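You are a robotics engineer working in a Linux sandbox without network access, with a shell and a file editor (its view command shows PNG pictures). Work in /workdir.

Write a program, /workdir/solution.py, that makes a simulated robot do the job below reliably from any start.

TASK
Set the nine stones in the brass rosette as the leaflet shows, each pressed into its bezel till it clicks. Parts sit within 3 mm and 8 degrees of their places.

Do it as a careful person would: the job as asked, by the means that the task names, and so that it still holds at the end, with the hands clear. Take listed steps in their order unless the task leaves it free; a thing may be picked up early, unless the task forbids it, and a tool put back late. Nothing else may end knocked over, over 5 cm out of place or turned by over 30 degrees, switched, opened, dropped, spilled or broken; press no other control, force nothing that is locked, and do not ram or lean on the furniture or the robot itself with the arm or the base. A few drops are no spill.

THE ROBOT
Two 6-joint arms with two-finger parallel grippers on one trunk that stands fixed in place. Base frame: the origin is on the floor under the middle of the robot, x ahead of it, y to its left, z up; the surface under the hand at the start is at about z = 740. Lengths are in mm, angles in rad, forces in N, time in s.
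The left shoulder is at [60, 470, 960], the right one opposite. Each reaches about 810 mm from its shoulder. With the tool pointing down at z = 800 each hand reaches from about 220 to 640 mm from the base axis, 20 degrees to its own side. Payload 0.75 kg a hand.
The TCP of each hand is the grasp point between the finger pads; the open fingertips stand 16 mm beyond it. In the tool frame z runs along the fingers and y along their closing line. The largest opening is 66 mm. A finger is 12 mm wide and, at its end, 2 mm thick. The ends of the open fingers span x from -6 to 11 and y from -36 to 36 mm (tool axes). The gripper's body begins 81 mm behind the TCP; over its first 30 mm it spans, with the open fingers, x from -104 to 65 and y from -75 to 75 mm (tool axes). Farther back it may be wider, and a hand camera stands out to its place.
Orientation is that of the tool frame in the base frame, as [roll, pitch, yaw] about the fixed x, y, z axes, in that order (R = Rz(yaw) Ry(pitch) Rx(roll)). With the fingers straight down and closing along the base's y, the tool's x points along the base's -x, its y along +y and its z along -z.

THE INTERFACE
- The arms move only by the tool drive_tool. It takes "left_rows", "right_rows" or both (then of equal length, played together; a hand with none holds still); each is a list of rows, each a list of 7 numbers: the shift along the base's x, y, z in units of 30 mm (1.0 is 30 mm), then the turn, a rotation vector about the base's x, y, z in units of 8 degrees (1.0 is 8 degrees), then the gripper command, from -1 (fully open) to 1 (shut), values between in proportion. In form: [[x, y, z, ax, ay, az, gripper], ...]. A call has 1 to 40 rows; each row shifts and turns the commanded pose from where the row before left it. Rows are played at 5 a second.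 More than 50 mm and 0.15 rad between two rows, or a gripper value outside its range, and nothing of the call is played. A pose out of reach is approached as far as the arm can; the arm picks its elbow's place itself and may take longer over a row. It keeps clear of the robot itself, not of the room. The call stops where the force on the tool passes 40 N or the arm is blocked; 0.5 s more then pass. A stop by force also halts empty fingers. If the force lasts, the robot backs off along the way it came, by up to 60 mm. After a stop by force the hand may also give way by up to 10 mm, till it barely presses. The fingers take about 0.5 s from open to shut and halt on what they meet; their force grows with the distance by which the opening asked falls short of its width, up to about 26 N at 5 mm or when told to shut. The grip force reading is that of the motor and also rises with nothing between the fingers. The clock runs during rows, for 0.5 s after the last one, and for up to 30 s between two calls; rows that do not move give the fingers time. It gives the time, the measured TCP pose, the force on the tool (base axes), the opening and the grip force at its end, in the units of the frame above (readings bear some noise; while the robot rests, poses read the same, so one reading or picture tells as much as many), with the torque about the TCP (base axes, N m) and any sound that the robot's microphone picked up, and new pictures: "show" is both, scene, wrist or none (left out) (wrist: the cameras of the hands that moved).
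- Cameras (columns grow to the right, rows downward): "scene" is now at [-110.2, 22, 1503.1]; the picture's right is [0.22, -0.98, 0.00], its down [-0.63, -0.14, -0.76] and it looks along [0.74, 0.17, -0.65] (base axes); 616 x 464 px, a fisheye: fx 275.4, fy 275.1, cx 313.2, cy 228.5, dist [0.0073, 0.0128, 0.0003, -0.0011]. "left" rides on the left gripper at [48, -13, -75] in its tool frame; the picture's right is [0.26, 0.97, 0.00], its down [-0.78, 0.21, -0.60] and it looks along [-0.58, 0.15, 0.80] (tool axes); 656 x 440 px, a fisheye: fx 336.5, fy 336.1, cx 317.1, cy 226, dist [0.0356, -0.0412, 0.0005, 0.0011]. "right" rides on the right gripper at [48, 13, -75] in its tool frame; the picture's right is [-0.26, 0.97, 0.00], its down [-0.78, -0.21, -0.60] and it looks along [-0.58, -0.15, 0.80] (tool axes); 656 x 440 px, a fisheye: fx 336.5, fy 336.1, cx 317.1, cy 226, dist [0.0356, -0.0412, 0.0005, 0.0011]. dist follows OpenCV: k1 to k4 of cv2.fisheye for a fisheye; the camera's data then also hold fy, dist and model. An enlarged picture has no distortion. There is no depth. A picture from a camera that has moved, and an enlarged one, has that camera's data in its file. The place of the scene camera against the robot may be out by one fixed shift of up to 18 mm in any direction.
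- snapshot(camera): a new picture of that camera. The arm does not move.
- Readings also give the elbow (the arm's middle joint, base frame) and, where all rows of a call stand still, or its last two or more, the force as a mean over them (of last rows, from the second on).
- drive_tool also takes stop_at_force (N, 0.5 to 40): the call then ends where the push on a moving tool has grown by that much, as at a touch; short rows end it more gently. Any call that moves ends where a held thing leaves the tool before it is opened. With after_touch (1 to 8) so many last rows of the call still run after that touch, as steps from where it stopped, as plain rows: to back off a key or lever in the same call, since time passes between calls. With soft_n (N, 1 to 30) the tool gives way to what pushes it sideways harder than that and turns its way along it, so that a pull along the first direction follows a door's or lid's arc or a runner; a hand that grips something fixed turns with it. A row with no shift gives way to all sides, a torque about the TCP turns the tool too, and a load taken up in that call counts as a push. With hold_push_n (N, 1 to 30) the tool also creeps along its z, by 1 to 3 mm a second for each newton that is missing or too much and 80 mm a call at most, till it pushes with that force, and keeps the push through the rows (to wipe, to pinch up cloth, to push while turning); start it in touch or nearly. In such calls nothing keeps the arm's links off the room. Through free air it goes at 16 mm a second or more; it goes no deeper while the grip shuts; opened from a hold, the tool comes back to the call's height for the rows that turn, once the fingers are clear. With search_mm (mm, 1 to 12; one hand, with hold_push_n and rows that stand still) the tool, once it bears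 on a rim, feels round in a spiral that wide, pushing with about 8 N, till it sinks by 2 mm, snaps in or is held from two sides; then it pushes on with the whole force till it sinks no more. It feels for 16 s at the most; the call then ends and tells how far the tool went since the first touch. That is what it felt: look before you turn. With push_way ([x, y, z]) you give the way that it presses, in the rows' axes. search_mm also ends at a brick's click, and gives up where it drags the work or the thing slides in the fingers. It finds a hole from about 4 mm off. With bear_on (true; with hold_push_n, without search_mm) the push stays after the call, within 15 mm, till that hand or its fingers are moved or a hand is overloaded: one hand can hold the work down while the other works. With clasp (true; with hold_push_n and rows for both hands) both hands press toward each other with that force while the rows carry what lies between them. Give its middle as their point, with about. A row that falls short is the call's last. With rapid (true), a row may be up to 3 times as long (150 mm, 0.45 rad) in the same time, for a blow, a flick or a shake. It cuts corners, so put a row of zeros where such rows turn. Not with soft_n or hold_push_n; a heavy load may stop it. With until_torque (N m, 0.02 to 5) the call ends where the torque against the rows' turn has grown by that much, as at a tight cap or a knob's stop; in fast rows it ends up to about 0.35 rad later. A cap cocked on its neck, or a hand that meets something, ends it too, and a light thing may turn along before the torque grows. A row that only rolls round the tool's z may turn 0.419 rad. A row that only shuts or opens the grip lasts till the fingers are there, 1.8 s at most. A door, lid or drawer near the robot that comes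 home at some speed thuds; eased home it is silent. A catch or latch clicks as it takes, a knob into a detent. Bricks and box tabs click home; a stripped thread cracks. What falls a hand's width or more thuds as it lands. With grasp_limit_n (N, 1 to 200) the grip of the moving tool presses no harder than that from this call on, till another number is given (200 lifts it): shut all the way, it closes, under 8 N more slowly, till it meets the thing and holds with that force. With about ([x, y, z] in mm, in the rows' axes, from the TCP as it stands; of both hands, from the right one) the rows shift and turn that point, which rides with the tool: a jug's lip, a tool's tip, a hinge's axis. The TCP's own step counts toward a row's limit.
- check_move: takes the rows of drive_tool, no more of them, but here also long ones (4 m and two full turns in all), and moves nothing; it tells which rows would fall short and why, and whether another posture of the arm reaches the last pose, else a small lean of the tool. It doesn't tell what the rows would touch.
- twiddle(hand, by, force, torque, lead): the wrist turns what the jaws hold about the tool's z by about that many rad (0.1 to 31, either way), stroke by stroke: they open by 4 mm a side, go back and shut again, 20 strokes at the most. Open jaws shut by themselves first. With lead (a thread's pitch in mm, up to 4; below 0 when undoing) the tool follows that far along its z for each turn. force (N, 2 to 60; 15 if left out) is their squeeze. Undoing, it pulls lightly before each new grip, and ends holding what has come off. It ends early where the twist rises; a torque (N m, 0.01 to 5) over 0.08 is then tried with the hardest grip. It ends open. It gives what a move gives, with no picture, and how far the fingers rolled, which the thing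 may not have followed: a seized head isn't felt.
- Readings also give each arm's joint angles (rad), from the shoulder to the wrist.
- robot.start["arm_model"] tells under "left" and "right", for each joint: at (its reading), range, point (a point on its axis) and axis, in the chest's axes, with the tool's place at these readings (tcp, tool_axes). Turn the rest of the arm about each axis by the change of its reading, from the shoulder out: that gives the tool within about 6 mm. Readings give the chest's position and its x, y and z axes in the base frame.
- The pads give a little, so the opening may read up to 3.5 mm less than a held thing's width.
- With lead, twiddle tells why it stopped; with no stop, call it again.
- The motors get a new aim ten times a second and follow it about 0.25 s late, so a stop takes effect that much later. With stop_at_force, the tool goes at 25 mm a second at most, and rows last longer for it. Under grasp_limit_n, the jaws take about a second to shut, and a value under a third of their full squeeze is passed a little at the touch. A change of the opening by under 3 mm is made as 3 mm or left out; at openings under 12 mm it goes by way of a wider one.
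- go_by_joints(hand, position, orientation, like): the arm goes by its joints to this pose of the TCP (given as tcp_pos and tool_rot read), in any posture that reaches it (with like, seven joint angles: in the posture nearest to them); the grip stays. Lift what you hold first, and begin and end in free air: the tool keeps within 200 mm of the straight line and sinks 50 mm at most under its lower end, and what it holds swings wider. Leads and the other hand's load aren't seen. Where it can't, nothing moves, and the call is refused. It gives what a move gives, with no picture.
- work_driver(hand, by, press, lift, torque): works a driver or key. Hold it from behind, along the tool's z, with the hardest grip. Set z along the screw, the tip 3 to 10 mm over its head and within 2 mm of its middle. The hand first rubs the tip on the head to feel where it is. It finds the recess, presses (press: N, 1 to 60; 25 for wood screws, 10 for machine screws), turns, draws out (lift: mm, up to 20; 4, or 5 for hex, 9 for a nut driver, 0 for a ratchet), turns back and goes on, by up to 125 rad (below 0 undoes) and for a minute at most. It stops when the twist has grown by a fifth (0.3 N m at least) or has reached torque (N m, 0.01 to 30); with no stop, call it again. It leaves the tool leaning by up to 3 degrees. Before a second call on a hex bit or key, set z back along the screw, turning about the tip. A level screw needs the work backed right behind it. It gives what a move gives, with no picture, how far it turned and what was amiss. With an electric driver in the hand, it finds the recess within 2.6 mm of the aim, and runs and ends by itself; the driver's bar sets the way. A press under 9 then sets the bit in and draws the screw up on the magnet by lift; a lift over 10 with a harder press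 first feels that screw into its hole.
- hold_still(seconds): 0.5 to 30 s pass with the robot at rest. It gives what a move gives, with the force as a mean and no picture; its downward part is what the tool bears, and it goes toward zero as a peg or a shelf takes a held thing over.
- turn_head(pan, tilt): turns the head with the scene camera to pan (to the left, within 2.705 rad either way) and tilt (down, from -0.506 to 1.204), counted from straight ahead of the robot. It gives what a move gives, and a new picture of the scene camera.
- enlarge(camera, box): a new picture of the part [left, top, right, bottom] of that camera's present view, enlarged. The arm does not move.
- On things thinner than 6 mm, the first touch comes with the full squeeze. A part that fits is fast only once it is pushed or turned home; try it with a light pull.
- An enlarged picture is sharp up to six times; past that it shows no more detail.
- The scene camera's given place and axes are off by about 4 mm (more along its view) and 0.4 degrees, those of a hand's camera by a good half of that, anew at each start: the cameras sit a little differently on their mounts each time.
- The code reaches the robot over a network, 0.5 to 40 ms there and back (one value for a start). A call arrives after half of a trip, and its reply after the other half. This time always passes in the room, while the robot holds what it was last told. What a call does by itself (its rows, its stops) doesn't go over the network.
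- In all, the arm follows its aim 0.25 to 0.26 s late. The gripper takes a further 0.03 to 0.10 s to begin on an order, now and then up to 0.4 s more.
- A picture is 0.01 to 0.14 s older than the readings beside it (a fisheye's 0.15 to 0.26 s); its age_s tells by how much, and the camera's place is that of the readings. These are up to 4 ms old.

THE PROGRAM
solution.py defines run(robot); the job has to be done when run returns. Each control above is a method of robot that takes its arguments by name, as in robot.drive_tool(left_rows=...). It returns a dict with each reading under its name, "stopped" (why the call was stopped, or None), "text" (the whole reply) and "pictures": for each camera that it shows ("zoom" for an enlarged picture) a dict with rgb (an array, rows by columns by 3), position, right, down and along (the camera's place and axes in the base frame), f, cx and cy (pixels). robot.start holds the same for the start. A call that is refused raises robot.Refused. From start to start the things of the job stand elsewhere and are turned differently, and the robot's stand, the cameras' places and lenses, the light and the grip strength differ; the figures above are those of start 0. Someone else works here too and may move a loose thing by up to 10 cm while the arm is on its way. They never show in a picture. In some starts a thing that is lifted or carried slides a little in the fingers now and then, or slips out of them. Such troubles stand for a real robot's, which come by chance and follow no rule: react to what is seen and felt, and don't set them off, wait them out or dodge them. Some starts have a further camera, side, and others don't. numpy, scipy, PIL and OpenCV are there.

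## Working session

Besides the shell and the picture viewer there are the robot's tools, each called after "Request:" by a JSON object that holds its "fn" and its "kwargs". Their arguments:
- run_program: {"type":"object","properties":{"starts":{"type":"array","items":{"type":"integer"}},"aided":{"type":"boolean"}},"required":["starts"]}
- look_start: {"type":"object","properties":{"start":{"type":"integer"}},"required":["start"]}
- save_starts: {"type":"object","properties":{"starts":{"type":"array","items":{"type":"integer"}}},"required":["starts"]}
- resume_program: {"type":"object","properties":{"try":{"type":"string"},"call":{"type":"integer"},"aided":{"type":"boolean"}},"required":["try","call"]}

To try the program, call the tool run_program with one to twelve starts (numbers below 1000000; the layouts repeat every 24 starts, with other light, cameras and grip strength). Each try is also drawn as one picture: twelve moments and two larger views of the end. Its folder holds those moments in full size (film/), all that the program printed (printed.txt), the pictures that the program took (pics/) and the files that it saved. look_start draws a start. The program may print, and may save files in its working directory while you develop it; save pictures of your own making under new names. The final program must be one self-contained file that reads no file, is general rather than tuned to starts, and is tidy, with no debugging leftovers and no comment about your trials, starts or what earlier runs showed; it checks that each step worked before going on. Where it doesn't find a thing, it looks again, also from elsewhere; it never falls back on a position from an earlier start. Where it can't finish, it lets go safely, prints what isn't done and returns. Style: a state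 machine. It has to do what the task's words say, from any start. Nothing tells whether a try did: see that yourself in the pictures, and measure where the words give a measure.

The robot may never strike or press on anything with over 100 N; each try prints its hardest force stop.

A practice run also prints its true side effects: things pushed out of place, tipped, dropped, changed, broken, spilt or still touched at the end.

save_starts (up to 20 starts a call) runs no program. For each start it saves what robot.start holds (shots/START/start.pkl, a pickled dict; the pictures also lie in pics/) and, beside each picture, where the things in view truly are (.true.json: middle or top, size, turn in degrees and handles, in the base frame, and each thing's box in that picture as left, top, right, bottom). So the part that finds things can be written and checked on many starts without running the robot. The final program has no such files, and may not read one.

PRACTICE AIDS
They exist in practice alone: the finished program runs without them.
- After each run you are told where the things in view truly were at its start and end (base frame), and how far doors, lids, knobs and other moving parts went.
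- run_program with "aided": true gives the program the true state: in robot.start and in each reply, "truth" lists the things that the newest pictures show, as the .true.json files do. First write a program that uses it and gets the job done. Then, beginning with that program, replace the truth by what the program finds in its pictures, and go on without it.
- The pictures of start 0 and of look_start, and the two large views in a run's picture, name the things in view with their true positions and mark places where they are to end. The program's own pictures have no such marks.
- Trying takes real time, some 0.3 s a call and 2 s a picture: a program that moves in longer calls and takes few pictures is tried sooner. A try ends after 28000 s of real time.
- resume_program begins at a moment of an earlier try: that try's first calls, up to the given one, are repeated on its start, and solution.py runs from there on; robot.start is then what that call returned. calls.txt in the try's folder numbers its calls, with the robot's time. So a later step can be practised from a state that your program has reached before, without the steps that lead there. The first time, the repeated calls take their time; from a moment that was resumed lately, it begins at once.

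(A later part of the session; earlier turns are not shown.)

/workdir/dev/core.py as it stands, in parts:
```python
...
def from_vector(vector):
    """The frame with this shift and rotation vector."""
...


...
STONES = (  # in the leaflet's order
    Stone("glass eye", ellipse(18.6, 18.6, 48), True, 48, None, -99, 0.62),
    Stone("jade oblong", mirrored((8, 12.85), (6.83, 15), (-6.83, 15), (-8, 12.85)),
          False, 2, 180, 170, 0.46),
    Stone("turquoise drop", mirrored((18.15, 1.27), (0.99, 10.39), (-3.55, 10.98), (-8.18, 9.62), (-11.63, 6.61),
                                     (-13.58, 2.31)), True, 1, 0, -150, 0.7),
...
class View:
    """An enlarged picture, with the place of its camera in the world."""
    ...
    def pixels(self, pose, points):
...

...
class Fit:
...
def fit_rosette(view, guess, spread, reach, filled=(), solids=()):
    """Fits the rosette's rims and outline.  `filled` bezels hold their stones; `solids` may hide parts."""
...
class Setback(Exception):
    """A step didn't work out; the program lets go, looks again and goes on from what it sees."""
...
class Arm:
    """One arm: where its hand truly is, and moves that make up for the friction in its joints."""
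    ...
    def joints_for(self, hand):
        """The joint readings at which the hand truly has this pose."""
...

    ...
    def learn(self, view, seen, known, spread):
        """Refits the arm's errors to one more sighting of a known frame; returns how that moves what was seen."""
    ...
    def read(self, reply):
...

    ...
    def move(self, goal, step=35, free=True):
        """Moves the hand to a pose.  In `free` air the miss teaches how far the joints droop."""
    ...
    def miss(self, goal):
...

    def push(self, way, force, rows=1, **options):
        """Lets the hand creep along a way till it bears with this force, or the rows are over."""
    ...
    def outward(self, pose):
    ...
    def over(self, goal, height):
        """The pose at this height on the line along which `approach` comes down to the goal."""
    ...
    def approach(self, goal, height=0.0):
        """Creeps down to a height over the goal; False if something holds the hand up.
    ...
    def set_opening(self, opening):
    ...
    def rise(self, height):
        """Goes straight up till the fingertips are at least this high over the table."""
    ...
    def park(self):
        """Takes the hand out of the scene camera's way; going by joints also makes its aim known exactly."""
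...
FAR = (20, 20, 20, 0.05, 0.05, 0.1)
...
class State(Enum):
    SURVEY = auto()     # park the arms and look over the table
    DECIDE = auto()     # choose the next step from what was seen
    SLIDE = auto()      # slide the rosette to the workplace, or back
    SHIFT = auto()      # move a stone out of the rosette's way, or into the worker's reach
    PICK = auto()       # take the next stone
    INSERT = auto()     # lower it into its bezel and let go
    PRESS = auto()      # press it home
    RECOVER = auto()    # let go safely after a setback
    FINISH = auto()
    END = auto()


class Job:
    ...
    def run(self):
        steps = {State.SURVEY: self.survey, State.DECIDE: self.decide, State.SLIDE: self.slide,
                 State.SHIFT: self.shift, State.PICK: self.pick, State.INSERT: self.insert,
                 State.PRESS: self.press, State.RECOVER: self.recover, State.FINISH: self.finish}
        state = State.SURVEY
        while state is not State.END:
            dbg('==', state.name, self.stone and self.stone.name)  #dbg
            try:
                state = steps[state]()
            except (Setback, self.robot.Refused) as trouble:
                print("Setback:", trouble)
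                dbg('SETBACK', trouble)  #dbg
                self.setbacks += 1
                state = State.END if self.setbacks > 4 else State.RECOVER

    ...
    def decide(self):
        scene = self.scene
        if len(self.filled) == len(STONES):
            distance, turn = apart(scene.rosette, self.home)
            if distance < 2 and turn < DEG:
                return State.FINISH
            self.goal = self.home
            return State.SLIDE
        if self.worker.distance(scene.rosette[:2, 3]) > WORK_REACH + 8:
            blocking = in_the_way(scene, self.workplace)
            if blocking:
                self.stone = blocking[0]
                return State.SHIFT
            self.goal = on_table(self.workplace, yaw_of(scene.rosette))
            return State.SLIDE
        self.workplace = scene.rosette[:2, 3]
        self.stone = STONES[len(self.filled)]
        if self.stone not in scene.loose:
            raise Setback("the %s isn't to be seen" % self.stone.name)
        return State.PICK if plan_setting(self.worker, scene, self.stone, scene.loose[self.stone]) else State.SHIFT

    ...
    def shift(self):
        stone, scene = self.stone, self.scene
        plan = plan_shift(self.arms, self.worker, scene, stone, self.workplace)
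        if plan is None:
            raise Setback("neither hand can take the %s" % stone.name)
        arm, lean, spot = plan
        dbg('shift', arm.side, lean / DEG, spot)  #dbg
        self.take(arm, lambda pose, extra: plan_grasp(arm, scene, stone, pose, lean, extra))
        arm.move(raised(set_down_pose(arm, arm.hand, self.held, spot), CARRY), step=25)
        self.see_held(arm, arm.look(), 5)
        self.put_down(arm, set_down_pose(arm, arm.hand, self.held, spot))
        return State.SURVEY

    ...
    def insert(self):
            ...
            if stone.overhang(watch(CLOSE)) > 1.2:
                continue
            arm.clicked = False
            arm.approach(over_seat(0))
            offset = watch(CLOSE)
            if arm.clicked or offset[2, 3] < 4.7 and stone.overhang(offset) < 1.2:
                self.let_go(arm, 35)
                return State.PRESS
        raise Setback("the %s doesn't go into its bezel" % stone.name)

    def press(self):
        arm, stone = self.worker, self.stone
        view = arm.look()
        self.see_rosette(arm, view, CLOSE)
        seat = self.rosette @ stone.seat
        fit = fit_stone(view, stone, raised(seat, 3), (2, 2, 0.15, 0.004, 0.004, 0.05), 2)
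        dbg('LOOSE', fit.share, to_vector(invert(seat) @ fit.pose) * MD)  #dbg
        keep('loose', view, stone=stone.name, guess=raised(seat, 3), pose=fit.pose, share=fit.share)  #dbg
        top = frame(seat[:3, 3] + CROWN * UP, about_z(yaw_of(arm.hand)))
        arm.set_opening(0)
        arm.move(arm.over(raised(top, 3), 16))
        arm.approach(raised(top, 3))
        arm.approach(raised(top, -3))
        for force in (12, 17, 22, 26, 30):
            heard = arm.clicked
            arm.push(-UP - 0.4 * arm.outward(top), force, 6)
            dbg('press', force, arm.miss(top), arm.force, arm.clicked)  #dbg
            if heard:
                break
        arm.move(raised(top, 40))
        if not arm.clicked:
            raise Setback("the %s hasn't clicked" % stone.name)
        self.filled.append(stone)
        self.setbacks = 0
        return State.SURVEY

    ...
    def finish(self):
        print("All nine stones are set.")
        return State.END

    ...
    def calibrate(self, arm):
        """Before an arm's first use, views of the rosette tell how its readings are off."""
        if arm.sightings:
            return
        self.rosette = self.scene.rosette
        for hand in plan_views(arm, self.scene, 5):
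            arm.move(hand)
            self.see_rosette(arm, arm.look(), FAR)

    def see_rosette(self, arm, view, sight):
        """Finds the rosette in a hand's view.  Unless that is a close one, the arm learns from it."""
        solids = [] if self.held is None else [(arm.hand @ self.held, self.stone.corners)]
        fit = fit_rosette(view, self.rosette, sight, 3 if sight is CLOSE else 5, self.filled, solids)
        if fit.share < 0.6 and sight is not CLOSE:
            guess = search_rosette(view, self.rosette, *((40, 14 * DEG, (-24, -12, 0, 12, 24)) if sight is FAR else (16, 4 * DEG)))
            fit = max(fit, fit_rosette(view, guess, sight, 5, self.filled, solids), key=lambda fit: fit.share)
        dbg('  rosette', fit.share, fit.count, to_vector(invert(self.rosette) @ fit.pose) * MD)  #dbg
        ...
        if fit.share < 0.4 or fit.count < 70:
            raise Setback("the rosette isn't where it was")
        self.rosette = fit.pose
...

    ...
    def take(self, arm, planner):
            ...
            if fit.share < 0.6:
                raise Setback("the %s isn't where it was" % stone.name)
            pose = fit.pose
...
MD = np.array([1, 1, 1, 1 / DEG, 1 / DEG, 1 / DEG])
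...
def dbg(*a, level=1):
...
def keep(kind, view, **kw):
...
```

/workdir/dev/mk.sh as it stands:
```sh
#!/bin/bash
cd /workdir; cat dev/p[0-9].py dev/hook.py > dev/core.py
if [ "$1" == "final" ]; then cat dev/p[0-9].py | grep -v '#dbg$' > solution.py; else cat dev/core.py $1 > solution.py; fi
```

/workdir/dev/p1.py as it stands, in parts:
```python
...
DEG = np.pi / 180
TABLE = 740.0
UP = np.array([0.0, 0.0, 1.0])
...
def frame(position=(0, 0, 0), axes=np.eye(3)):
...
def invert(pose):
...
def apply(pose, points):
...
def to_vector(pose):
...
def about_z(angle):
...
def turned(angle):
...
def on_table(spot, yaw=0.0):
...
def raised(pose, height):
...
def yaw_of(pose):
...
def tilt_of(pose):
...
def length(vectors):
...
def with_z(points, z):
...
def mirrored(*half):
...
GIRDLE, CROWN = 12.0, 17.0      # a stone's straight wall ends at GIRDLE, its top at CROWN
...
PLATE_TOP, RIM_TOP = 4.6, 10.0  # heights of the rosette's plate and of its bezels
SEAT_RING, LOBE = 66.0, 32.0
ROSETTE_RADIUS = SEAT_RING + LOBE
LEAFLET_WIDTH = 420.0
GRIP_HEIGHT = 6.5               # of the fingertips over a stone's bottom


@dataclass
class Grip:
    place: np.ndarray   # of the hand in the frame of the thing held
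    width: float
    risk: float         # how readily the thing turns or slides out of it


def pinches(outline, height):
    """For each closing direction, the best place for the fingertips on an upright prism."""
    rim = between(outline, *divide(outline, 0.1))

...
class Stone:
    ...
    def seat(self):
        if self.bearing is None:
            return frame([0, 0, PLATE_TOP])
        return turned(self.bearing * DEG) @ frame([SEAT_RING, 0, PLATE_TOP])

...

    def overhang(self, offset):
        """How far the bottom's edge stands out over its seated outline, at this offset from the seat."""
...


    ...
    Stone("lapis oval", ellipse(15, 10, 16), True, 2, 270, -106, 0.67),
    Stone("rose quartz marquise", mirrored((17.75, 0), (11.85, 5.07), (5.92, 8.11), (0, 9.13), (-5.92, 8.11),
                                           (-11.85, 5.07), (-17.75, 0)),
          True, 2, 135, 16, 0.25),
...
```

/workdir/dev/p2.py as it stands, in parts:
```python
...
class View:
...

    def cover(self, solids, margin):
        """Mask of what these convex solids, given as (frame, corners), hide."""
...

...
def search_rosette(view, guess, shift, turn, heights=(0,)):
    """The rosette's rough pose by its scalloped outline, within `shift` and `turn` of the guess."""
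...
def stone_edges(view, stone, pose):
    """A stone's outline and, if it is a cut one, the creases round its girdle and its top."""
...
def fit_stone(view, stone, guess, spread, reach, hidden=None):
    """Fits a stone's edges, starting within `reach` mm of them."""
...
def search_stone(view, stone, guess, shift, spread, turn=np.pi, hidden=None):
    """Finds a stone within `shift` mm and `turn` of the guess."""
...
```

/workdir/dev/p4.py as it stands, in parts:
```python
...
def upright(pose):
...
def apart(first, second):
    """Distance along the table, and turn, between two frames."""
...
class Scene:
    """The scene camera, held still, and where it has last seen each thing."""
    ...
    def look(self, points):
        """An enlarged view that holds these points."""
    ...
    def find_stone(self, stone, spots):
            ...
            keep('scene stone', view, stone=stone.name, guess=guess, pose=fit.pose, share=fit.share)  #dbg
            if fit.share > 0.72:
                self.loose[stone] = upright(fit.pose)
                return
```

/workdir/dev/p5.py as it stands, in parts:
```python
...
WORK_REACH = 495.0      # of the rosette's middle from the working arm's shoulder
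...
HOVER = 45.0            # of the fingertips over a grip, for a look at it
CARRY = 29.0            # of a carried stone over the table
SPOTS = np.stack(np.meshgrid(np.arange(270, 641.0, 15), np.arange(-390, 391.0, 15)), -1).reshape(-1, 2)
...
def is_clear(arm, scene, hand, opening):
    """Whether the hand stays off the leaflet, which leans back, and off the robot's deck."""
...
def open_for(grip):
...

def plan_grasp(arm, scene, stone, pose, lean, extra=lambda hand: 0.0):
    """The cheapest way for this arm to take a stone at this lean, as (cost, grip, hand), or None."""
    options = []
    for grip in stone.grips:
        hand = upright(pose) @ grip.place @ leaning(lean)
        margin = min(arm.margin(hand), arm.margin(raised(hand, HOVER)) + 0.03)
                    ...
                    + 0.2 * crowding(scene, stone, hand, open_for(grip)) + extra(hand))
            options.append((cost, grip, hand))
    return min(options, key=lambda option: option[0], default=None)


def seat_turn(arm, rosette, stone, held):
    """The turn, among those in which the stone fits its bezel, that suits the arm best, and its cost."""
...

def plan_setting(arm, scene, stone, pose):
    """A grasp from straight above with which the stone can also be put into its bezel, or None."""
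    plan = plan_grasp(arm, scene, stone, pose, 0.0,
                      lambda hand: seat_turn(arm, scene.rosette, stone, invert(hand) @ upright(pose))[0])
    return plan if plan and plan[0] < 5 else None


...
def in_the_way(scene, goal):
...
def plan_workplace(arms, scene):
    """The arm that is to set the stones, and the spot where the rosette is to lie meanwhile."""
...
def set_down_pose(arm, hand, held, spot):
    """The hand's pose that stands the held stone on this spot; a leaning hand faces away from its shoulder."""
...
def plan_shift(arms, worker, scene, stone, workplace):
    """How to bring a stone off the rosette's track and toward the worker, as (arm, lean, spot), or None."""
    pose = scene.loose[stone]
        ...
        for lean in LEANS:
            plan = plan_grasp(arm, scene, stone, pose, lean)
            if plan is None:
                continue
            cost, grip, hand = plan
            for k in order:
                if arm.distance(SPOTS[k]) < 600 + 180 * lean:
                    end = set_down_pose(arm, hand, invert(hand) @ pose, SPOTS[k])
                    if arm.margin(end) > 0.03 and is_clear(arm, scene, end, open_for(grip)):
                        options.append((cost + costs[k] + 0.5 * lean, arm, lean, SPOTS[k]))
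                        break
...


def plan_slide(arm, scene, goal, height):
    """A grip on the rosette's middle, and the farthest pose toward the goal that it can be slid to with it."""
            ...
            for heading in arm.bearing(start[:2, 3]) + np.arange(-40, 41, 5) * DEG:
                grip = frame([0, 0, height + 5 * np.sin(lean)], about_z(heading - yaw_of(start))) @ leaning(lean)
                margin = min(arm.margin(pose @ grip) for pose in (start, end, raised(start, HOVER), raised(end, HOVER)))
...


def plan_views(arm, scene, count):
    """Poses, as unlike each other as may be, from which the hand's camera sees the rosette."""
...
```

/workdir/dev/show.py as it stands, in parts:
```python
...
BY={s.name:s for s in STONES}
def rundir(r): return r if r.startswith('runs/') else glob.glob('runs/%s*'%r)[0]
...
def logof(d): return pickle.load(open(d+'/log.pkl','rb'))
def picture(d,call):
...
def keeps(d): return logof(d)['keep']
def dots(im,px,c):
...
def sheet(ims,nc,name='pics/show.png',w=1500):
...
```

```bash
cd /workdir; cat > dev/t12.py <<'EOF'
import sys; sys.path.insert(0,'dev')
from show import *
import core
M={}
def spy(view,pose,measure,reaches,prior,spread): M['m']=measure; return Fit(pose,0,0)
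core.fit_edges=spy
for d in sorted(glob.glob('runs/014*')):
    G=logof(d); L=G['log']; by={}
    for k in G['keep']:
        if k['kind']=='rosette' and k['sight']==FAR and k['share']>.75: by.setdefault(L[k['call']][1]['camera'],[]).append(k)
    for cam,K in by.items():
        rows=[]
        for k in K[:6]:
            v=View(picture(d,k['call']),k['camera']); core.fit_rosette(v,k['pose'],FAR,1,STONES[:k['filled']]); pts,nor,off,w,vis=M['m'](k['pose'],3.0)
            rows.append((v,k['pose'],pts,nor,np.sum(v.pixels(k['pose'],pts)*nor,1)+off,w*vis))
        def res(x,use):
            r=[]
            for i,(v,p0,pts,nor,goal,w) in enumerate(rows):
                u=(v.pixels(p0@from_vector(x[2+6*i:8+6*i]*[1,1,1,.01,.01,.01]),pts)-v.middle)/v.focal
                u=u*(1+use*x[1]/100+use*x[0]/100*np.minimum(np.sum(u*u,1,keepdims=True),1))
                r.append(w*(np.sum((v.middle+v.focal*u)*nor,1)-goal))
            return np.concatenate(r+[x[:2]*.01])
        o=[]
        for use in(0,1):
            s=least_squares(res,np.zeros(2+6*len(rows)),args=(use,),loss='cauchy',f_scale=.7,max_nfev=30); o.append(s.cost)
        print(d,cam,len(rows),'k%%,f%%',s.x[:2],'cost',np.round(o),'dz',s.x[4::6],'f',rows[0][0].focal)
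EOF
python dev/t12.py
```

```text
runs/014_start0 left 6 k%%,f%% [-0.37 -0.27] cost [603. 602.] dz [0.27 0.31 0.26 0.3  0.31 0.33] f 502.5
runs/014_start0 right 5 k%%,f%% [-0.22 -0.3 ] cost [365. 364.] dz [0.44 0.27 0.38 0.4  0.55] f 502.5
runs/014_start1 left 5 k%%,f%% [ 0.25 -0.31] cost [713. 710.] dz [0.35 0.16 0.16 0.19 0.12] f 502.5
runs/014_start1 right 5 k%%,f%% [0.03 0.28] cost [277. 275.] dz [-0.25 -0.26 -0.24 -0.19 -0.42] f 502.5
runs/014_start2 right 6 k%%,f%% [0.18 0.2 ] cost [584. 583.] dz [-0.32 -0.25 -0.18 -0.25 -0.41 -0.25] f 502.5
runs/014_start2 left 5 k%%,f%% [0.62 0.04] cost [753. 750.] dz [-0.43 -0.35 -0.26 -0.34 -0.52] f 502.5
runs/014_start3 right 6 k%%,f%% [-0.05 -0.21] cost [522. 521.] dz [0.21 0.22 0.17 0.16 0.3  0.18] f 502.5
runs/014_start3 left 5 k%%,f%% [-0.04 -0.16] cost [508. 507.] dz [0.13 0.1  0.1  0.08 0.23] f 502.5
```

```bash
cd /workdir; cat > dev/t7.py <<'EOF'
import sys; sys.path.insert(0,'dev')
from show import *
ims=[]
for d,c in (('014_start2',149),('014_start0',143),('014_start1',320)):
    d=rundir(d); k=[k for k in keeps(d) if k['call']<=c+1 and k['kind']=='stone'][-1]; p=picture(d,k['call']); v=View(p,k['camera']); st=BY[k['stone']]
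    pose=k['pose']; cam=v.camera[:3,3]; c=pose[:3,3]+8*UP; print(k['call'],to_vector(pose)*MD)
    p0=on_table((cam+(c-cam)*(TABLE+8-cam[2])/(c-cam)[2])[:2],yaw_of(pose))
    px=v.pixels(p0,stone_edges(v,st,p0)[0]); m=px.mean(0).astype(int); h=90
    im=cv2.resize(p['rgb'][m[1]-h:m[1]+h,m[0]-h:m[0]+h],None,fx=4,fy=4,interpolation=cv2.INTER_CUBIC); im=(255*(im/255)**.6).astype(np.uint8)
    dots(im,(px[::2]-m+h+.5)*4-.5,(255,0,0)); dots(im,(v.pixels(p0,with_z(st.outline,GIRDLE))-m+h+.5)*4-.5,(255,255,0)); ims.append(im)
sheet(ims,3,w=1800)
EOF
python dev/t7.py
```

```text
149 [330.22  -1.25 742.79  -0.36   0.22  10.03]
143 [474.35 262.81 741.16   0.03   0.2   -1.87]
320 [595.21 256.73 740.18   0.23   0.16  -0.98]
```

View /workdir/pics/show.png

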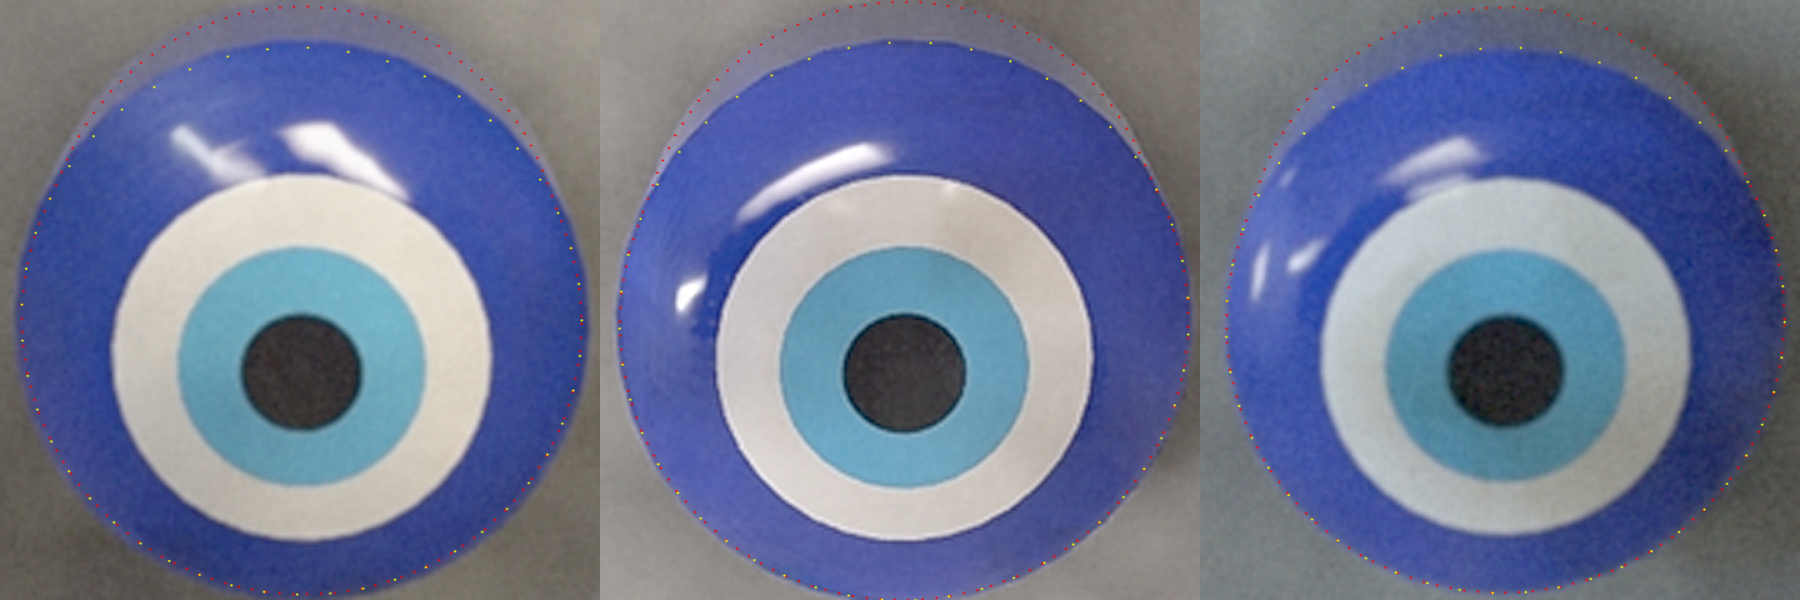

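```bash
cd /workdir; grep -E "== SLIDE|scene rosette|slid|gripped 4|gripped 3[0-9.]* \[" runs/014_start0/dbg.txt | tail -22 | cut -c1-120; python - <<'EOF'
s=open('dev/p1.py').read()
s=s.replace("mirrored((17.75, 0), (11.85, 5.07), (5.92, 8.11), (0, 9.13), (-5.92, 8.11),\n                                           (-11.85, 5.07), (-17.75, 0))","mirrored((17.6, 0), (11.8, 5), (5.9, 8.1), (0, 9.1), (-5.9, 8.1), (-11.8, 5), (-17.6, 0))")
s=s.replace("GRIP_HEIGHT = 6.5 ","GRIP_HEIGHT = 6.0 ")
s=s.replace("SEAT_RING, LOBE","SEAT_FLOOR = 5.3                # of a stone that has clicked in\nSEAT_RING, LOBE",1)
s=s.replace("frame([0, 0, PLATE_TOP])","frame([0, 0, SEAT_FLOOR])").replace("frame([SEAT_RING, 0, PLATE_TOP])","frame([SEAT_RING, 0, SEAT_FLOOR])")
open('dev/p1.py','w').write(s)
s=open('dev/p2.py').read()
s=s.replace('''    def cover(self''','''    def lowered(self, stone, drop):
        """A stone's pose moved down along the line of sight, on which a picture tells its place least well."""
        sight = apply(stone, 8 * UP) - self.camera[:3, 3]
        return frame(stone[:3, 3] - sight * drop / sight[2], stone[:3, :3])

    def cover(self''')
open('dev/p2.py','w').write(s)
EOF
cat > dev/p6.py <<'EOF'

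# ---------------------------------------------------------------- the job

# How far a thing may be from where a hand's camera expects it, along and about its axes.
FAR = (20, 20, 20, 0.05, 0.05, 0.1)
NEAR = (5, 5, 0.1, 0.001, 0.001, 0.01)
CLOSE = (1, 1, 0.03, 0.0005, 0.0005, 0.003)
STANDING = (20, 20, 1, 0.002, 0.002, 1)
GRIPPED = (3, 3, 0.03, 0.001, 0.001, 0.3)

OVER_RIM = RIM_TOP - SEAT_FLOOR + 1.5   # of a stone over its seat, where it has to be lined up
MOST_SETBACKS = 12                      # in a row, with no stone set between them


class State(Enum):
    SURVEY = auto()     # park the arms and look over the table
    DECIDE = auto()     # choose the next step from what was seen
    SLIDE = auto()      # slide the rosette to the workplace, or back
    SHIFT = auto()      # move a stone out of the rosette's way, or into the worker's reach
    PICK = auto()       # take the next stone
    INSERT = auto()     # lower it into its bezel and let go
    PRESS = auto()      # press it home
    RECOVER = auto()    # let go safely after a setback
    FINISH = auto()
    END = auto()


@dataclass
class Load:
    """A stone between the fingers."""
    pose: np.ndarray        # in the hand's frame
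    look: Fit               # its last fit in that frame, at the depth that its size suggests
    taken_at: np.ndarray    # the hand's pose as it took it


class Job:
    def __init__(self, robot):
        self.robot = robot
        self.arms = [Arm(robot, side) for side in ("left", "right")]
        self.scene = None
        self.worker = None      # the arm that sets the stones
        self.workplace = None
        self.home = None        # where the rosette lay at first
        self.filled = []
        self.stone = None       # the one being dealt with
        self.load = None
        self.rosette = None     # as a hand's camera has last seen it
        self.goal = None        # of a slide
        self.slides_back = 0
        self.setbacks = 0

    def run(self):
        steps = {State.SURVEY: self.survey, State.DECIDE: self.decide, State.SLIDE: self.slide,
                 State.SHIFT: self.shift, State.PICK: self.pick, State.INSERT: self.insert,
                 State.PRESS: self.press, State.RECOVER: self.recover, State.FINISH: self.finish}
        state = State.SURVEY
        while state is not State.END:
            dbg('==', state.name, self.stone and self.stone.name)  #dbg
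            try:
                state = steps[state]()
            except (Setback, self.robot.Refused) as trouble:
                print("Setback:", trouble)
                dbg('SETBACK', trouble)  #dbg
                self.setbacks += 1
                state = State.RECOVER if self.setbacks < MOST_SETBACKS + 3 else State.FINISH

    # States

    def survey(self):
        for arm in self.arms:
            arm.park()
        self.scene = self.scene or Scene(self.robot)
        self.scene.survey(self.filled)
        if self.home is None:
            self.home = self.scene.rosette
            self.worker, self.workplace = plan_workplace(self.arms, self.scene)
            dbg('worker', self.worker.side, self.workplace, self.scene.leaflet[:2, 3])  #dbg
        return State.DECIDE

    def decide(self):
        scene = self.scene
        if len(self.filled) == len(STONES):
            distance, turn = apart(scene.rosette, self.home)
            if max(distance / 2, turn / DEG) < max(1, self.slides_back - 1):
                return State.FINISH
            self.slides_back += 1
            self.goal = self.home
            return State.SLIDE
        if self.worker.distance(scene.rosette[:2, 3]) > WORK_REACH + 8:
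            blocking = in_the_way(scene, self.workplace)
            if blocking:
                self.stone = blocking[0]
                return State.SHIFT
            self.goal = on_table(self.workplace, yaw_of(scene.rosette))
            return State.SLIDE
        self.workplace = scene.rosette[:2, 3]
        self.stone = next(stone for stone in STONES if stone not in self.filled)
        if self.stone not in scene.loose:
            raise Setback("the %s isn't to be seen" % self.stone.name)
        return State.PICK if plan_setting(self.worker, scene, self.stone) else State.SHIFT

    def slide(self):
        arm, scene = self.worker, self.scene
        self.calibrate(arm)
        grip, end = plan_slide(arm, scene, self.goal)
        dbg('slide', arm.side, 'lean', tilt_of(grip) / DEG, end[:2, 3])  #dbg
        arm.opening = 58.0
        self.rosette = scene.rosette
        for height, sight in ((HOVER, FAR), (24, NEAR)):
            arm.move(arm.over(self.rosette @ grip, height))
            self.see_rosette(arm, arm.look(), sight)
        arm.approach(self.rosette @ grip)
        dbg('at grip', arm.miss(self.rosette @ grip), arm.force)  #dbg
        arm.set_opening(0)
        dbg('gripped', arm.width, arm.force)  #dbg
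        if not 40 < arm.width < 47:
            raise Setback("the fingers missed the rosette's middle bezel")
        self.see_rosette(arm, arm.look(), CLOSE)
        start = arm.hand
        goal = end @ invert(on_table(self.rosette[:2, 3], yaw_of(self.rosette))) @ start
        count = int(length(arm.miss(goal)) / 35) + 1
        lag = np.zeros(3)
        for share in (*np.arange(1, count + 1) / count, 1):
            part = frame(start[:3, 3] + share * (goal[:3, 3] - start[:3, 3]), goal[:3, :3])
            arm.move(frame(part[:3, 3] + lag, part[:3, :3]), step=12, free=False)
            dbg('slid', arm.miss(part), arm.force, arm.width)  #dbg
            lag += 0.7 * arm.miss(part) * [1, 1, 0]
            if arm.width < 40 or length(lag) > 20:
                raise Setback("the rosette doesn't follow the hand")
        arm.set_opening(56)
        return State.SURVEY

    def shift(self):
        stone, scene = self.stone, self.scene
        plan = plan_shift(self.arms, self.worker, scene, stone, self.workplace)
        if plan is None:
            raise Setback("neither hand can take the %s" % stone.name)
        arm, grasp, spot = plan
        dbg('shift', arm.side, tilt_of(grasp.hand) / DEG, spot)  #dbg
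        self.take(arm, grasp)
        self.put_down(arm, set_down_pose(arm, arm.hand, self.load.pose, spot))
        return State.SURVEY

    def pick(self):
        arm = self.worker
        self.take(arm, plan_setting(arm, self.scene, self.stone))
        self.see_load(arm, arm.look())
        return State.INSERT

    def insert(self):
        arm, stone, load = self.worker, self.stone, self.load
        self.rosette = self.scene.rosette
        seat = stone.seat @ turned(seat_turn(arm, self.rosette, stone, load.pose)[1])

        def over_seat(height):
            return raised(self.rosette @ seat, height) @ invert(load.pose)

        def offset():
            return invert(self.rosette @ seat) @ arm.hand @ load.pose

        def watch(sight):
            view = arm.look()
            self.see_load(arm, view)
            self.see_rosette(arm, view, sight)

        arm.move(over_seat(CARRY - SEAT_FLOOR), step=25)
        watch(NEAR)
        for _ in range(4):
            arm.move(arm.over(over_seat(OVER_RIM), 32))
            arm.move(arm.over(over_seat(OVER_RIM), 19))
            arm.approach(over_seat(OVER_RIM), 7)
            watch(CLOSE)
            arm.approach(over_seat(OVER_RIM))
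            dbg('OFFSET', to_vector(offset()) * MD, 'overhang', stone.overhang(offset()), arm.force)  #dbg
            if stone.overhang(offset()) > 1.1:
                continue
            arm.clicked = False
            arm.approach(over_seat(-3))
            dbg('OFFSET', to_vector(offset()) * MD, 'overhang', stone.overhang(offset()), arm.force)  #dbg
            if arm.clicked or offset()[2, 3] < 2.6:
                self.let_go(arm, 35)
                return State.PRESS
        raise Setback("the %s doesn't go into its bezel" % stone.name)

    def press(self):
        arm, stone = self.worker, self.stone
        view = arm.look()
        self.see_rosette(arm, view, CLOSE)
        seat = self.rosette @ stone.seat
        fit = fit_stone(view, stone, raised(seat, 2), GRIPPED, 2)
        dbg('LOOSE', fit.share, to_vector(invert(seat) @ fit.pose) * MD)  #dbg
        keep('loose', view, stone=stone.name, guess=raised(seat, 2), pose=fit.pose, share=fit.share)  #dbg
        top = frame(seat[:3, 3] + CROWN * UP, about_z(yaw_of(arm.hand)))
        arm.set_opening(0)
        arm.move(arm.over(raised(top, 3), 16))
        arm.approach(raised(top, 3))
        arm.approach(raised(top, -3))
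        dbg('touch', arm.miss(top))  #dbg
        for force in (12, 17, 22, 26, 30):
            heard = arm.clicked
            arm.push(-UP - 0.4 * arm.outward(top), force, 6)
            dbg('press', force, arm.miss(top), arm.force, arm.clicked)  #dbg
            if heard:
                break
        arm.move(raised(top, 40))
        if not arm.clicked:
            raise Setback("the %s hasn't clicked" % stone.name)
        self.filled.append(stone)
        self.setbacks = 0
        return State.SURVEY

    def recover(self):
        for arm in self.arms:
            if not arm.parked and self.load and arm.width > 8:
                arm.rise(CARRY + 15)
                self.put_down(arm, self.load.taken_at)
            elif not arm.parked:
                self.let_go(arm)
            arm.park()
        return State.SURVEY if self.setbacks < MOST_SETBACKS else State.FINISH

    def finish(self):
        left = [stone.name for stone in STONES if stone not in self.filled]
        print("Not set: %s." % ", ".join(left) if left else "All nine stones are set.")
        return State.END

    # Steps that the states share

    def calibrate(self, arm):
        """Before an arm's first use, views of the rosette tell how its readings are off."""
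        if arm.sightings:
            return
        self.rosette = self.scene.rosette
        for hand in plan_views(arm, self.scene, 5):
            arm.move(hand)
            self.see_rosette(arm, arm.look(), FAR)

    def see_rosette(self, arm, view, sight):
        """Finds the rosette in a hand's view.  Unless that is a close one, the arm learns from it."""
        solids = [(arm.hand @ self.load.pose, self.stone.corners)] if self.load else []
        fit = fit_rosette(view, self.rosette, sight, 3 if sight is CLOSE else 5, self.filled, solids)
        if fit.share < 0.6 and sight is not CLOSE:
            scope = (40, 14 * DEG, (-24, -12, 0, 12, 24)) if sight is FAR else (16, 4 * DEG)
            other = fit_rosette(view, search_rosette(view, self.rosette, *scope), sight, 5, self.filled, solids)
            fit = other if other.share > fit.share else fit
        dbg('  rosette', fit.share, fit.count, to_vector(invert(self.rosette) @ fit.pose) * MD)  #dbg
        keep('rosette', view, guess=self.rosette, pose=fit.pose, share=fit.share, filled=len(self.filled), solids=solids, sight=sight)  #dbg
        if fit.share < 0.4 or fit.count < 70:
            raise Setback("the rosette isn't where it was")
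        self.rosette = fit.pose
        if sight is not CLOSE:
            tilt = 0.004 if sight is FAR else 0.05
            self.rosette = arm.learn(view, fit.pose, self.scene.rosette, (1, 1, 0.6, tilt, tilt, 0.005)) @ fit.pose

    def see_load(self, arm, view):
        """Checks that the stone still sits in the fingers as it did, and follows its creep."""
        load = self.load
        fit = fit_stone(view, self.stone, arm.hand @ load.look.pose, GRIPPED, 0.8)
        dbg('  held', fit.share, to_vector(invert(arm.hand @ load.look.pose) @ fit.pose) * MD, arm.width)  #dbg
        keep('held', view, stone=self.stone.name, guess=arm.hand @ load.look.pose, pose=fit.pose, share=fit.share, hand=arm.hand, width=arm.width)  #dbg
        fit.pose = invert(arm.hand) @ fit.pose
        if arm.width < 8 or fit.share < 0.65 * load.look.share or apart(fit.pose, load.look.pose)[0] > 0.55:
            raise Setback("the %s has slid in the fingers" % self.stone.name)
        load.pose, load.look = load.pose @ invert(load.look.pose) @ fit.pose, fit

    def take(self, arm, grasp):
        """Picks the stone up from the table."""
        stone = self.stone
        self.calibrate(arm)
        known = pose = self.scene.loose.pop(stone)
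        place = invert(known) @ grasp.hand
        dbg('take', arm.side, 'risk', grasp.grip.risk, 'width', grasp.grip.width, 'q', arm.joints_for(grasp.hand))  #dbg
        arm.opening = open_for(grasp.grip)
        for height, shift, turn in ((HOVER, 25, np.pi), (22, 6, 10 * DEG)):
            arm.move(arm.over(pose @ place, height))
            view = arm.look()
            fit = search_stone(view, stone, pose, shift, STANDING, turn)
            dbg('  stone', fit.share, fit.count, to_vector(invert(pose) @ fit.pose) * MD)  #dbg
            keep('stone', view, stone=stone.name, guess=pose, pose=fit.pose, share=fit.share)  #dbg
            if fit.share < 0.55:
                raise Setback("the %s isn't where it was" % stone.name)
            seen = fit.pose
            if apart(seen, pose)[0] > 12 or apart(seen, pose)[1] > 15 * DEG:
                self.scene.loose[stone] = on_table(seen[:2, 3], yaw_of(seen))
                raise Setback("the %s doesn't lie as it seemed to" % stone.name)
            if height == HOVER:
                seen = arm.learn(view, seen, raised(known, 1), (2, 2, 1, 1, 1, 1)) @ seen
            bias = seen[2, 3] - TABLE
            pose = upright(view.lowered(seen, bias))
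        arm.approach(pose @ place)
        dbg('at grip', arm.miss(pose @ place), arm.force)  #dbg
        self.load = Load(invert(arm.hand) @ pose, fit, arm.hand)
        arm.set_opening(0)
        dbg('gripped', arm.width, 'of', grasp.grip.width, arm.force)  #dbg
        view = arm.look()
        fit = search_stone(view, stone, view.lowered(pose, -bias), 4, GRIPPED, 15 * DEG)
        dbg('  first', fit.share, to_vector(invert(view.lowered(pose, -bias)) @ fit.pose) * MD)  #dbg
        keep('first', view, stone=stone.name, guess=view.lowered(pose, -bias), pose=fit.pose, share=fit.share, hand=arm.hand)  #dbg
        if abs(arm.width + 1 - grasp.grip.width) > 4 or fit.share < 0.45:
            raise Setback("the fingers haven't got the %s" % stone.name)
        self.load.pose = invert(arm.hand) @ view.lowered(fit.pose, bias)
        self.load.look = Fit(invert(arm.hand) @ fit.pose, fit.share, fit.count)
        arm.move(raised(arm.hand, CARRY), step=20)

    def put_down(self, arm, hand):
        arm.move(raised(hand, CARRY), step=25)
        arm.move(raised(hand, 12))
        arm.approach(raised(hand, -5))
        dbg('down', arm.miss(hand), arm.force)  #dbg
        self.let_go(arm)

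    def let_go(self, arm, height=50):
        arm.set_opening(max(arm.opening, arm.width + 10))
        self.load = None
        arm.move(raised(arm.hand, height), step=20, free=False)


def run(robot):
    Job(robot).run()
EOF
python - <<'EOF'
s=open('/workdir/dev/p5.py').read()
s=s.replace('''def plan_grasp(arm, scene, stone, pose, lean, extra=lambda hand: 0.0):
    """The cheapest way for this arm to take a stone at this lean, as (cost, grip, hand), or None."""
    options = []''','''@dataclass
class Grasp:
    cost: float
    grip: Grip
    hand: np.ndarray


def plan_grasp(arm, scene, stone, lean, extra=lambda hand: 0.0):
    """The cheapest way for this arm to take a stone at this lean, or None."""
    options = []''')
s=s.replace("hand = upright(pose) @ grip.place","hand = scene.loose[stone] @ grip.place")
s=s.replace('''            options.append((cost, grip, hand))
    return min(options, key=lambda option: option[0], default=None)''','''            options.append(Grasp(cost, grip, hand))
    return min(options, key=lambda grasp: grasp.cost, default=None)''')
s=s.replace("def plan_setting(arm, scene, stone, pose):","def plan_setting(arm, scene, stone):")
s=s.replace('''    plan = plan_grasp(arm, scene, stone, pose, 0.0,
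                      lambda hand: seat_turn(arm, scene.rosette, stone, invert(hand) @ upright(pose))[0])
    return plan if plan and plan[0] < 5 else None''','''    grasp = plan_grasp(arm, scene, stone, 0.0,
                       lambda hand: seat_turn(arm, scene.rosette, stone, invert(hand) @ scene.loose[stone])[0])
    return grasp if grasp and grasp.cost < 5 else None''')
s=s.replace("as (arm, lean, spot)","as (arm, grasp, spot)")
s=s.replace('''            plan = plan_grasp(arm, scene, stone, pose, lean)
            if plan is None:
                continue
            cost, grip, hand = plan
''','''            grasp = plan_grasp(arm, scene, stone, lean)
            if grasp is None:
                continue
''')
s=s.replace("set_down_pose(arm, hand, invert(hand) @ pose, SPOTS[k])","set_down_pose(arm, grasp.hand, invert(grasp.hand) @ pose, SPOTS[k])").replace("is_clear(arm, scene, end, open_for(grip))","is_clear(arm, scene, end, open_for(grasp.grip))").replace("(cost + costs[k] + 0.5 * lean, arm, lean, SPOTS[k])","(grasp.cost + costs[k] + 0.5 * lean, arm, grasp, SPOTS[k])")
s=s.replace("def plan_slide(arm, scene, goal, height):","def plan_slide(arm, scene, goal):").replace("frame([0, 0, height + 5 * np.sin(lean)]","frame([0, 0, PLATE_TOP + 0.5 + 5 * np.sin(lean)]")
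open('/workdir/dev/p5.py','w').write(s)
s=open('/workdir/dev/p4.py').read()
s=s.replace("self.loose[stone] = upright(fit.pose)","self.loose[stone] = on_table(fit.pose[:2, 3], yaw_of(fit.pose))").replace("fit.share > 0.72","fit.share > 0.65")
open('/workdir/dev/p4.py','w').write(s)
EOF
dev/mk.sh; sed -n 1,40p dev/t3.py
```

```text
1022 == SLIDE citrine triangle
1022 slide left lean 14.00 [514.33  42.67]
1036 gripped 36.00 [-0.16  0.49  1.99]
1038 slid [ 3.19 -3.43  1.3 ] [-6.34  6.55  2.59] 36.00
1039 slid [ 3.63 -3.96  1.4 ] [-7.08  7.02  3.91] 36.00
1040 slid [ 2.95 -2.15  1.43] [-7.47  8.31  4.44] 36.00
1041 slid [ 2.5  -1.96  1.49] [-5.62  5.84  4.95] 36.00
1047 scene rosette 0.97 [511.5   46.43 740.03   0.    -0.     0.49]
1047 == SLIDE citrine triangle
1047 slide left lean 14.00 [514.33  42.67]
1063 gripped 35.80 [-2.2   2.34  2.5 ]
1065 slid [ 1.92 -1.79 -0.14] [-8.56  9.04  3.7 ] 35.80
1071 scene rosette 0.97 [512.82  45.14 740.03   0.    -0.     0.38]
1071 == SLIDE citrine triangle
1071 slide left lean 14.00 [514.33  42.67]
1086 gripped 35.80 [-3.    3.03  2.02]
1088 slid [ 1.77 -1.52  0.29] [-8.    7.5   3.13] 35.80
1093 == SLIDE citrine triangle
1093 slide left lean 14.00 [514.33  42.67]
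1108 gripped 35.80 [-1.22  1.58  4.25]
1110 slid [-0.33  0.28  0.45] [-10.29   9.88  13.96] 35.80
1116 scene rosette 0.97 [514.78  43.13 740.04   0.    -0.     0.18]
from t1 import *
ims=[]; oims=[]
for s in range(12):
    L=load(f'008_start{s}'); T=L[1+2][1]['truth']; Z=[r for t,r in L if t=='zoom scene']
    p=Z[0]['pictures']['zoom']; cam=camera_of(p); v=View(p,cam); t0=time.time()
    g=search_rosette(v,on_table((480,0)),350,22.5*DEG)
    vz=v
    
    F=[fit_rosette(vz,g@turned(k*45*DEG),[20,20,1,.001,.001,.1],4) for k in range(8)]; f=max(F,key=lambda f:f.share)
    fix=on_table(f.pose[:2,3],yaw_of(f.pose))@invert(f.pose); cam=fix@cam; ros=fix@f.pose
    tr=np.array([t for t in json.load(open(f'shots/{s}/pics/000_scene.true.json'))['things'] if 'rosette' in t['name']][0]['centre'][:2])-[10,0]; off=ros[:2,3]-tr
    v=View(p,cam); lf=find_leaflet(v,ros[:2,3]+[200,0])
    print(s,np.round(sorted(f.share for f in F)[-2:],2)*100,'dz %.1f tilt %.2f yaw %.2f'%(f.pose[2,3]-740,tilt_of(f.pose)/DEG,yaw_of(ros)/DEG),off,'leaf',lf[:2,3]-ros[:2,3],round(yaw_of(lf)/DEG),'%.1fs'%(time.time()-t0))
    xs=np.arange(190,780.,2); ys=np.arange(-520,520.,2); P=with_z(np.stack(np.meshgrid(xs,ys),-1),740.)
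    al=(apply(invert(lf),P)[...,0]<0)|(abs(apply(invert(lf),P)[...,1])>330)
    o=[]
    for t in T:
        if 'rosette' in t['name']: continue
        k=st(t['name']); a=al&(length(P[...,:2]-ros[:2,3])>100)
        if k is not EYE: a&=length(P[...,:2]-eye)>26 if 0 else True
        b=find_blobs(v,k,xs,ys,a); e=[length(q-off-t['centre'][:2]) for q in b]
        o.append(k.name.split()[-1][:4]+':'+','.join('%.0f'%x for x in e))
        for r in Z:
            if r.get('_name')==t['name']:
                w=View(r['pictures']['zoom'],cam); ff=search_stone(w,k,on_table(b[int(np.argmin(e))]),10,[20,20,1,.02,.02,1]); W=tpose(t,k)
                o[-1]+='[%.2f %.0f %.0f]'%(ff.share,length(ff.pose[:2,3]-off-W[:2,3]),wrap(yaw_of(ff.pose)-yaw_of(W),2*np.pi/k.symmetry)/DEG); ims.append(draw(w,ff.pose,k,130))
    print('    ',' '.join(o))
    im=v.raw.astype('u1'); q=v.pixels(lf,[[0,-210,0],[0,210,0]]); cv2.line(im,tuple(np.int32(q[0])),tuple(np.int32(q[1])),(255,0,0),1); oims.append(im[100:260,160:450])
grid(ims,12); grid(oims,4,'/workdir/pics/b.png')
```

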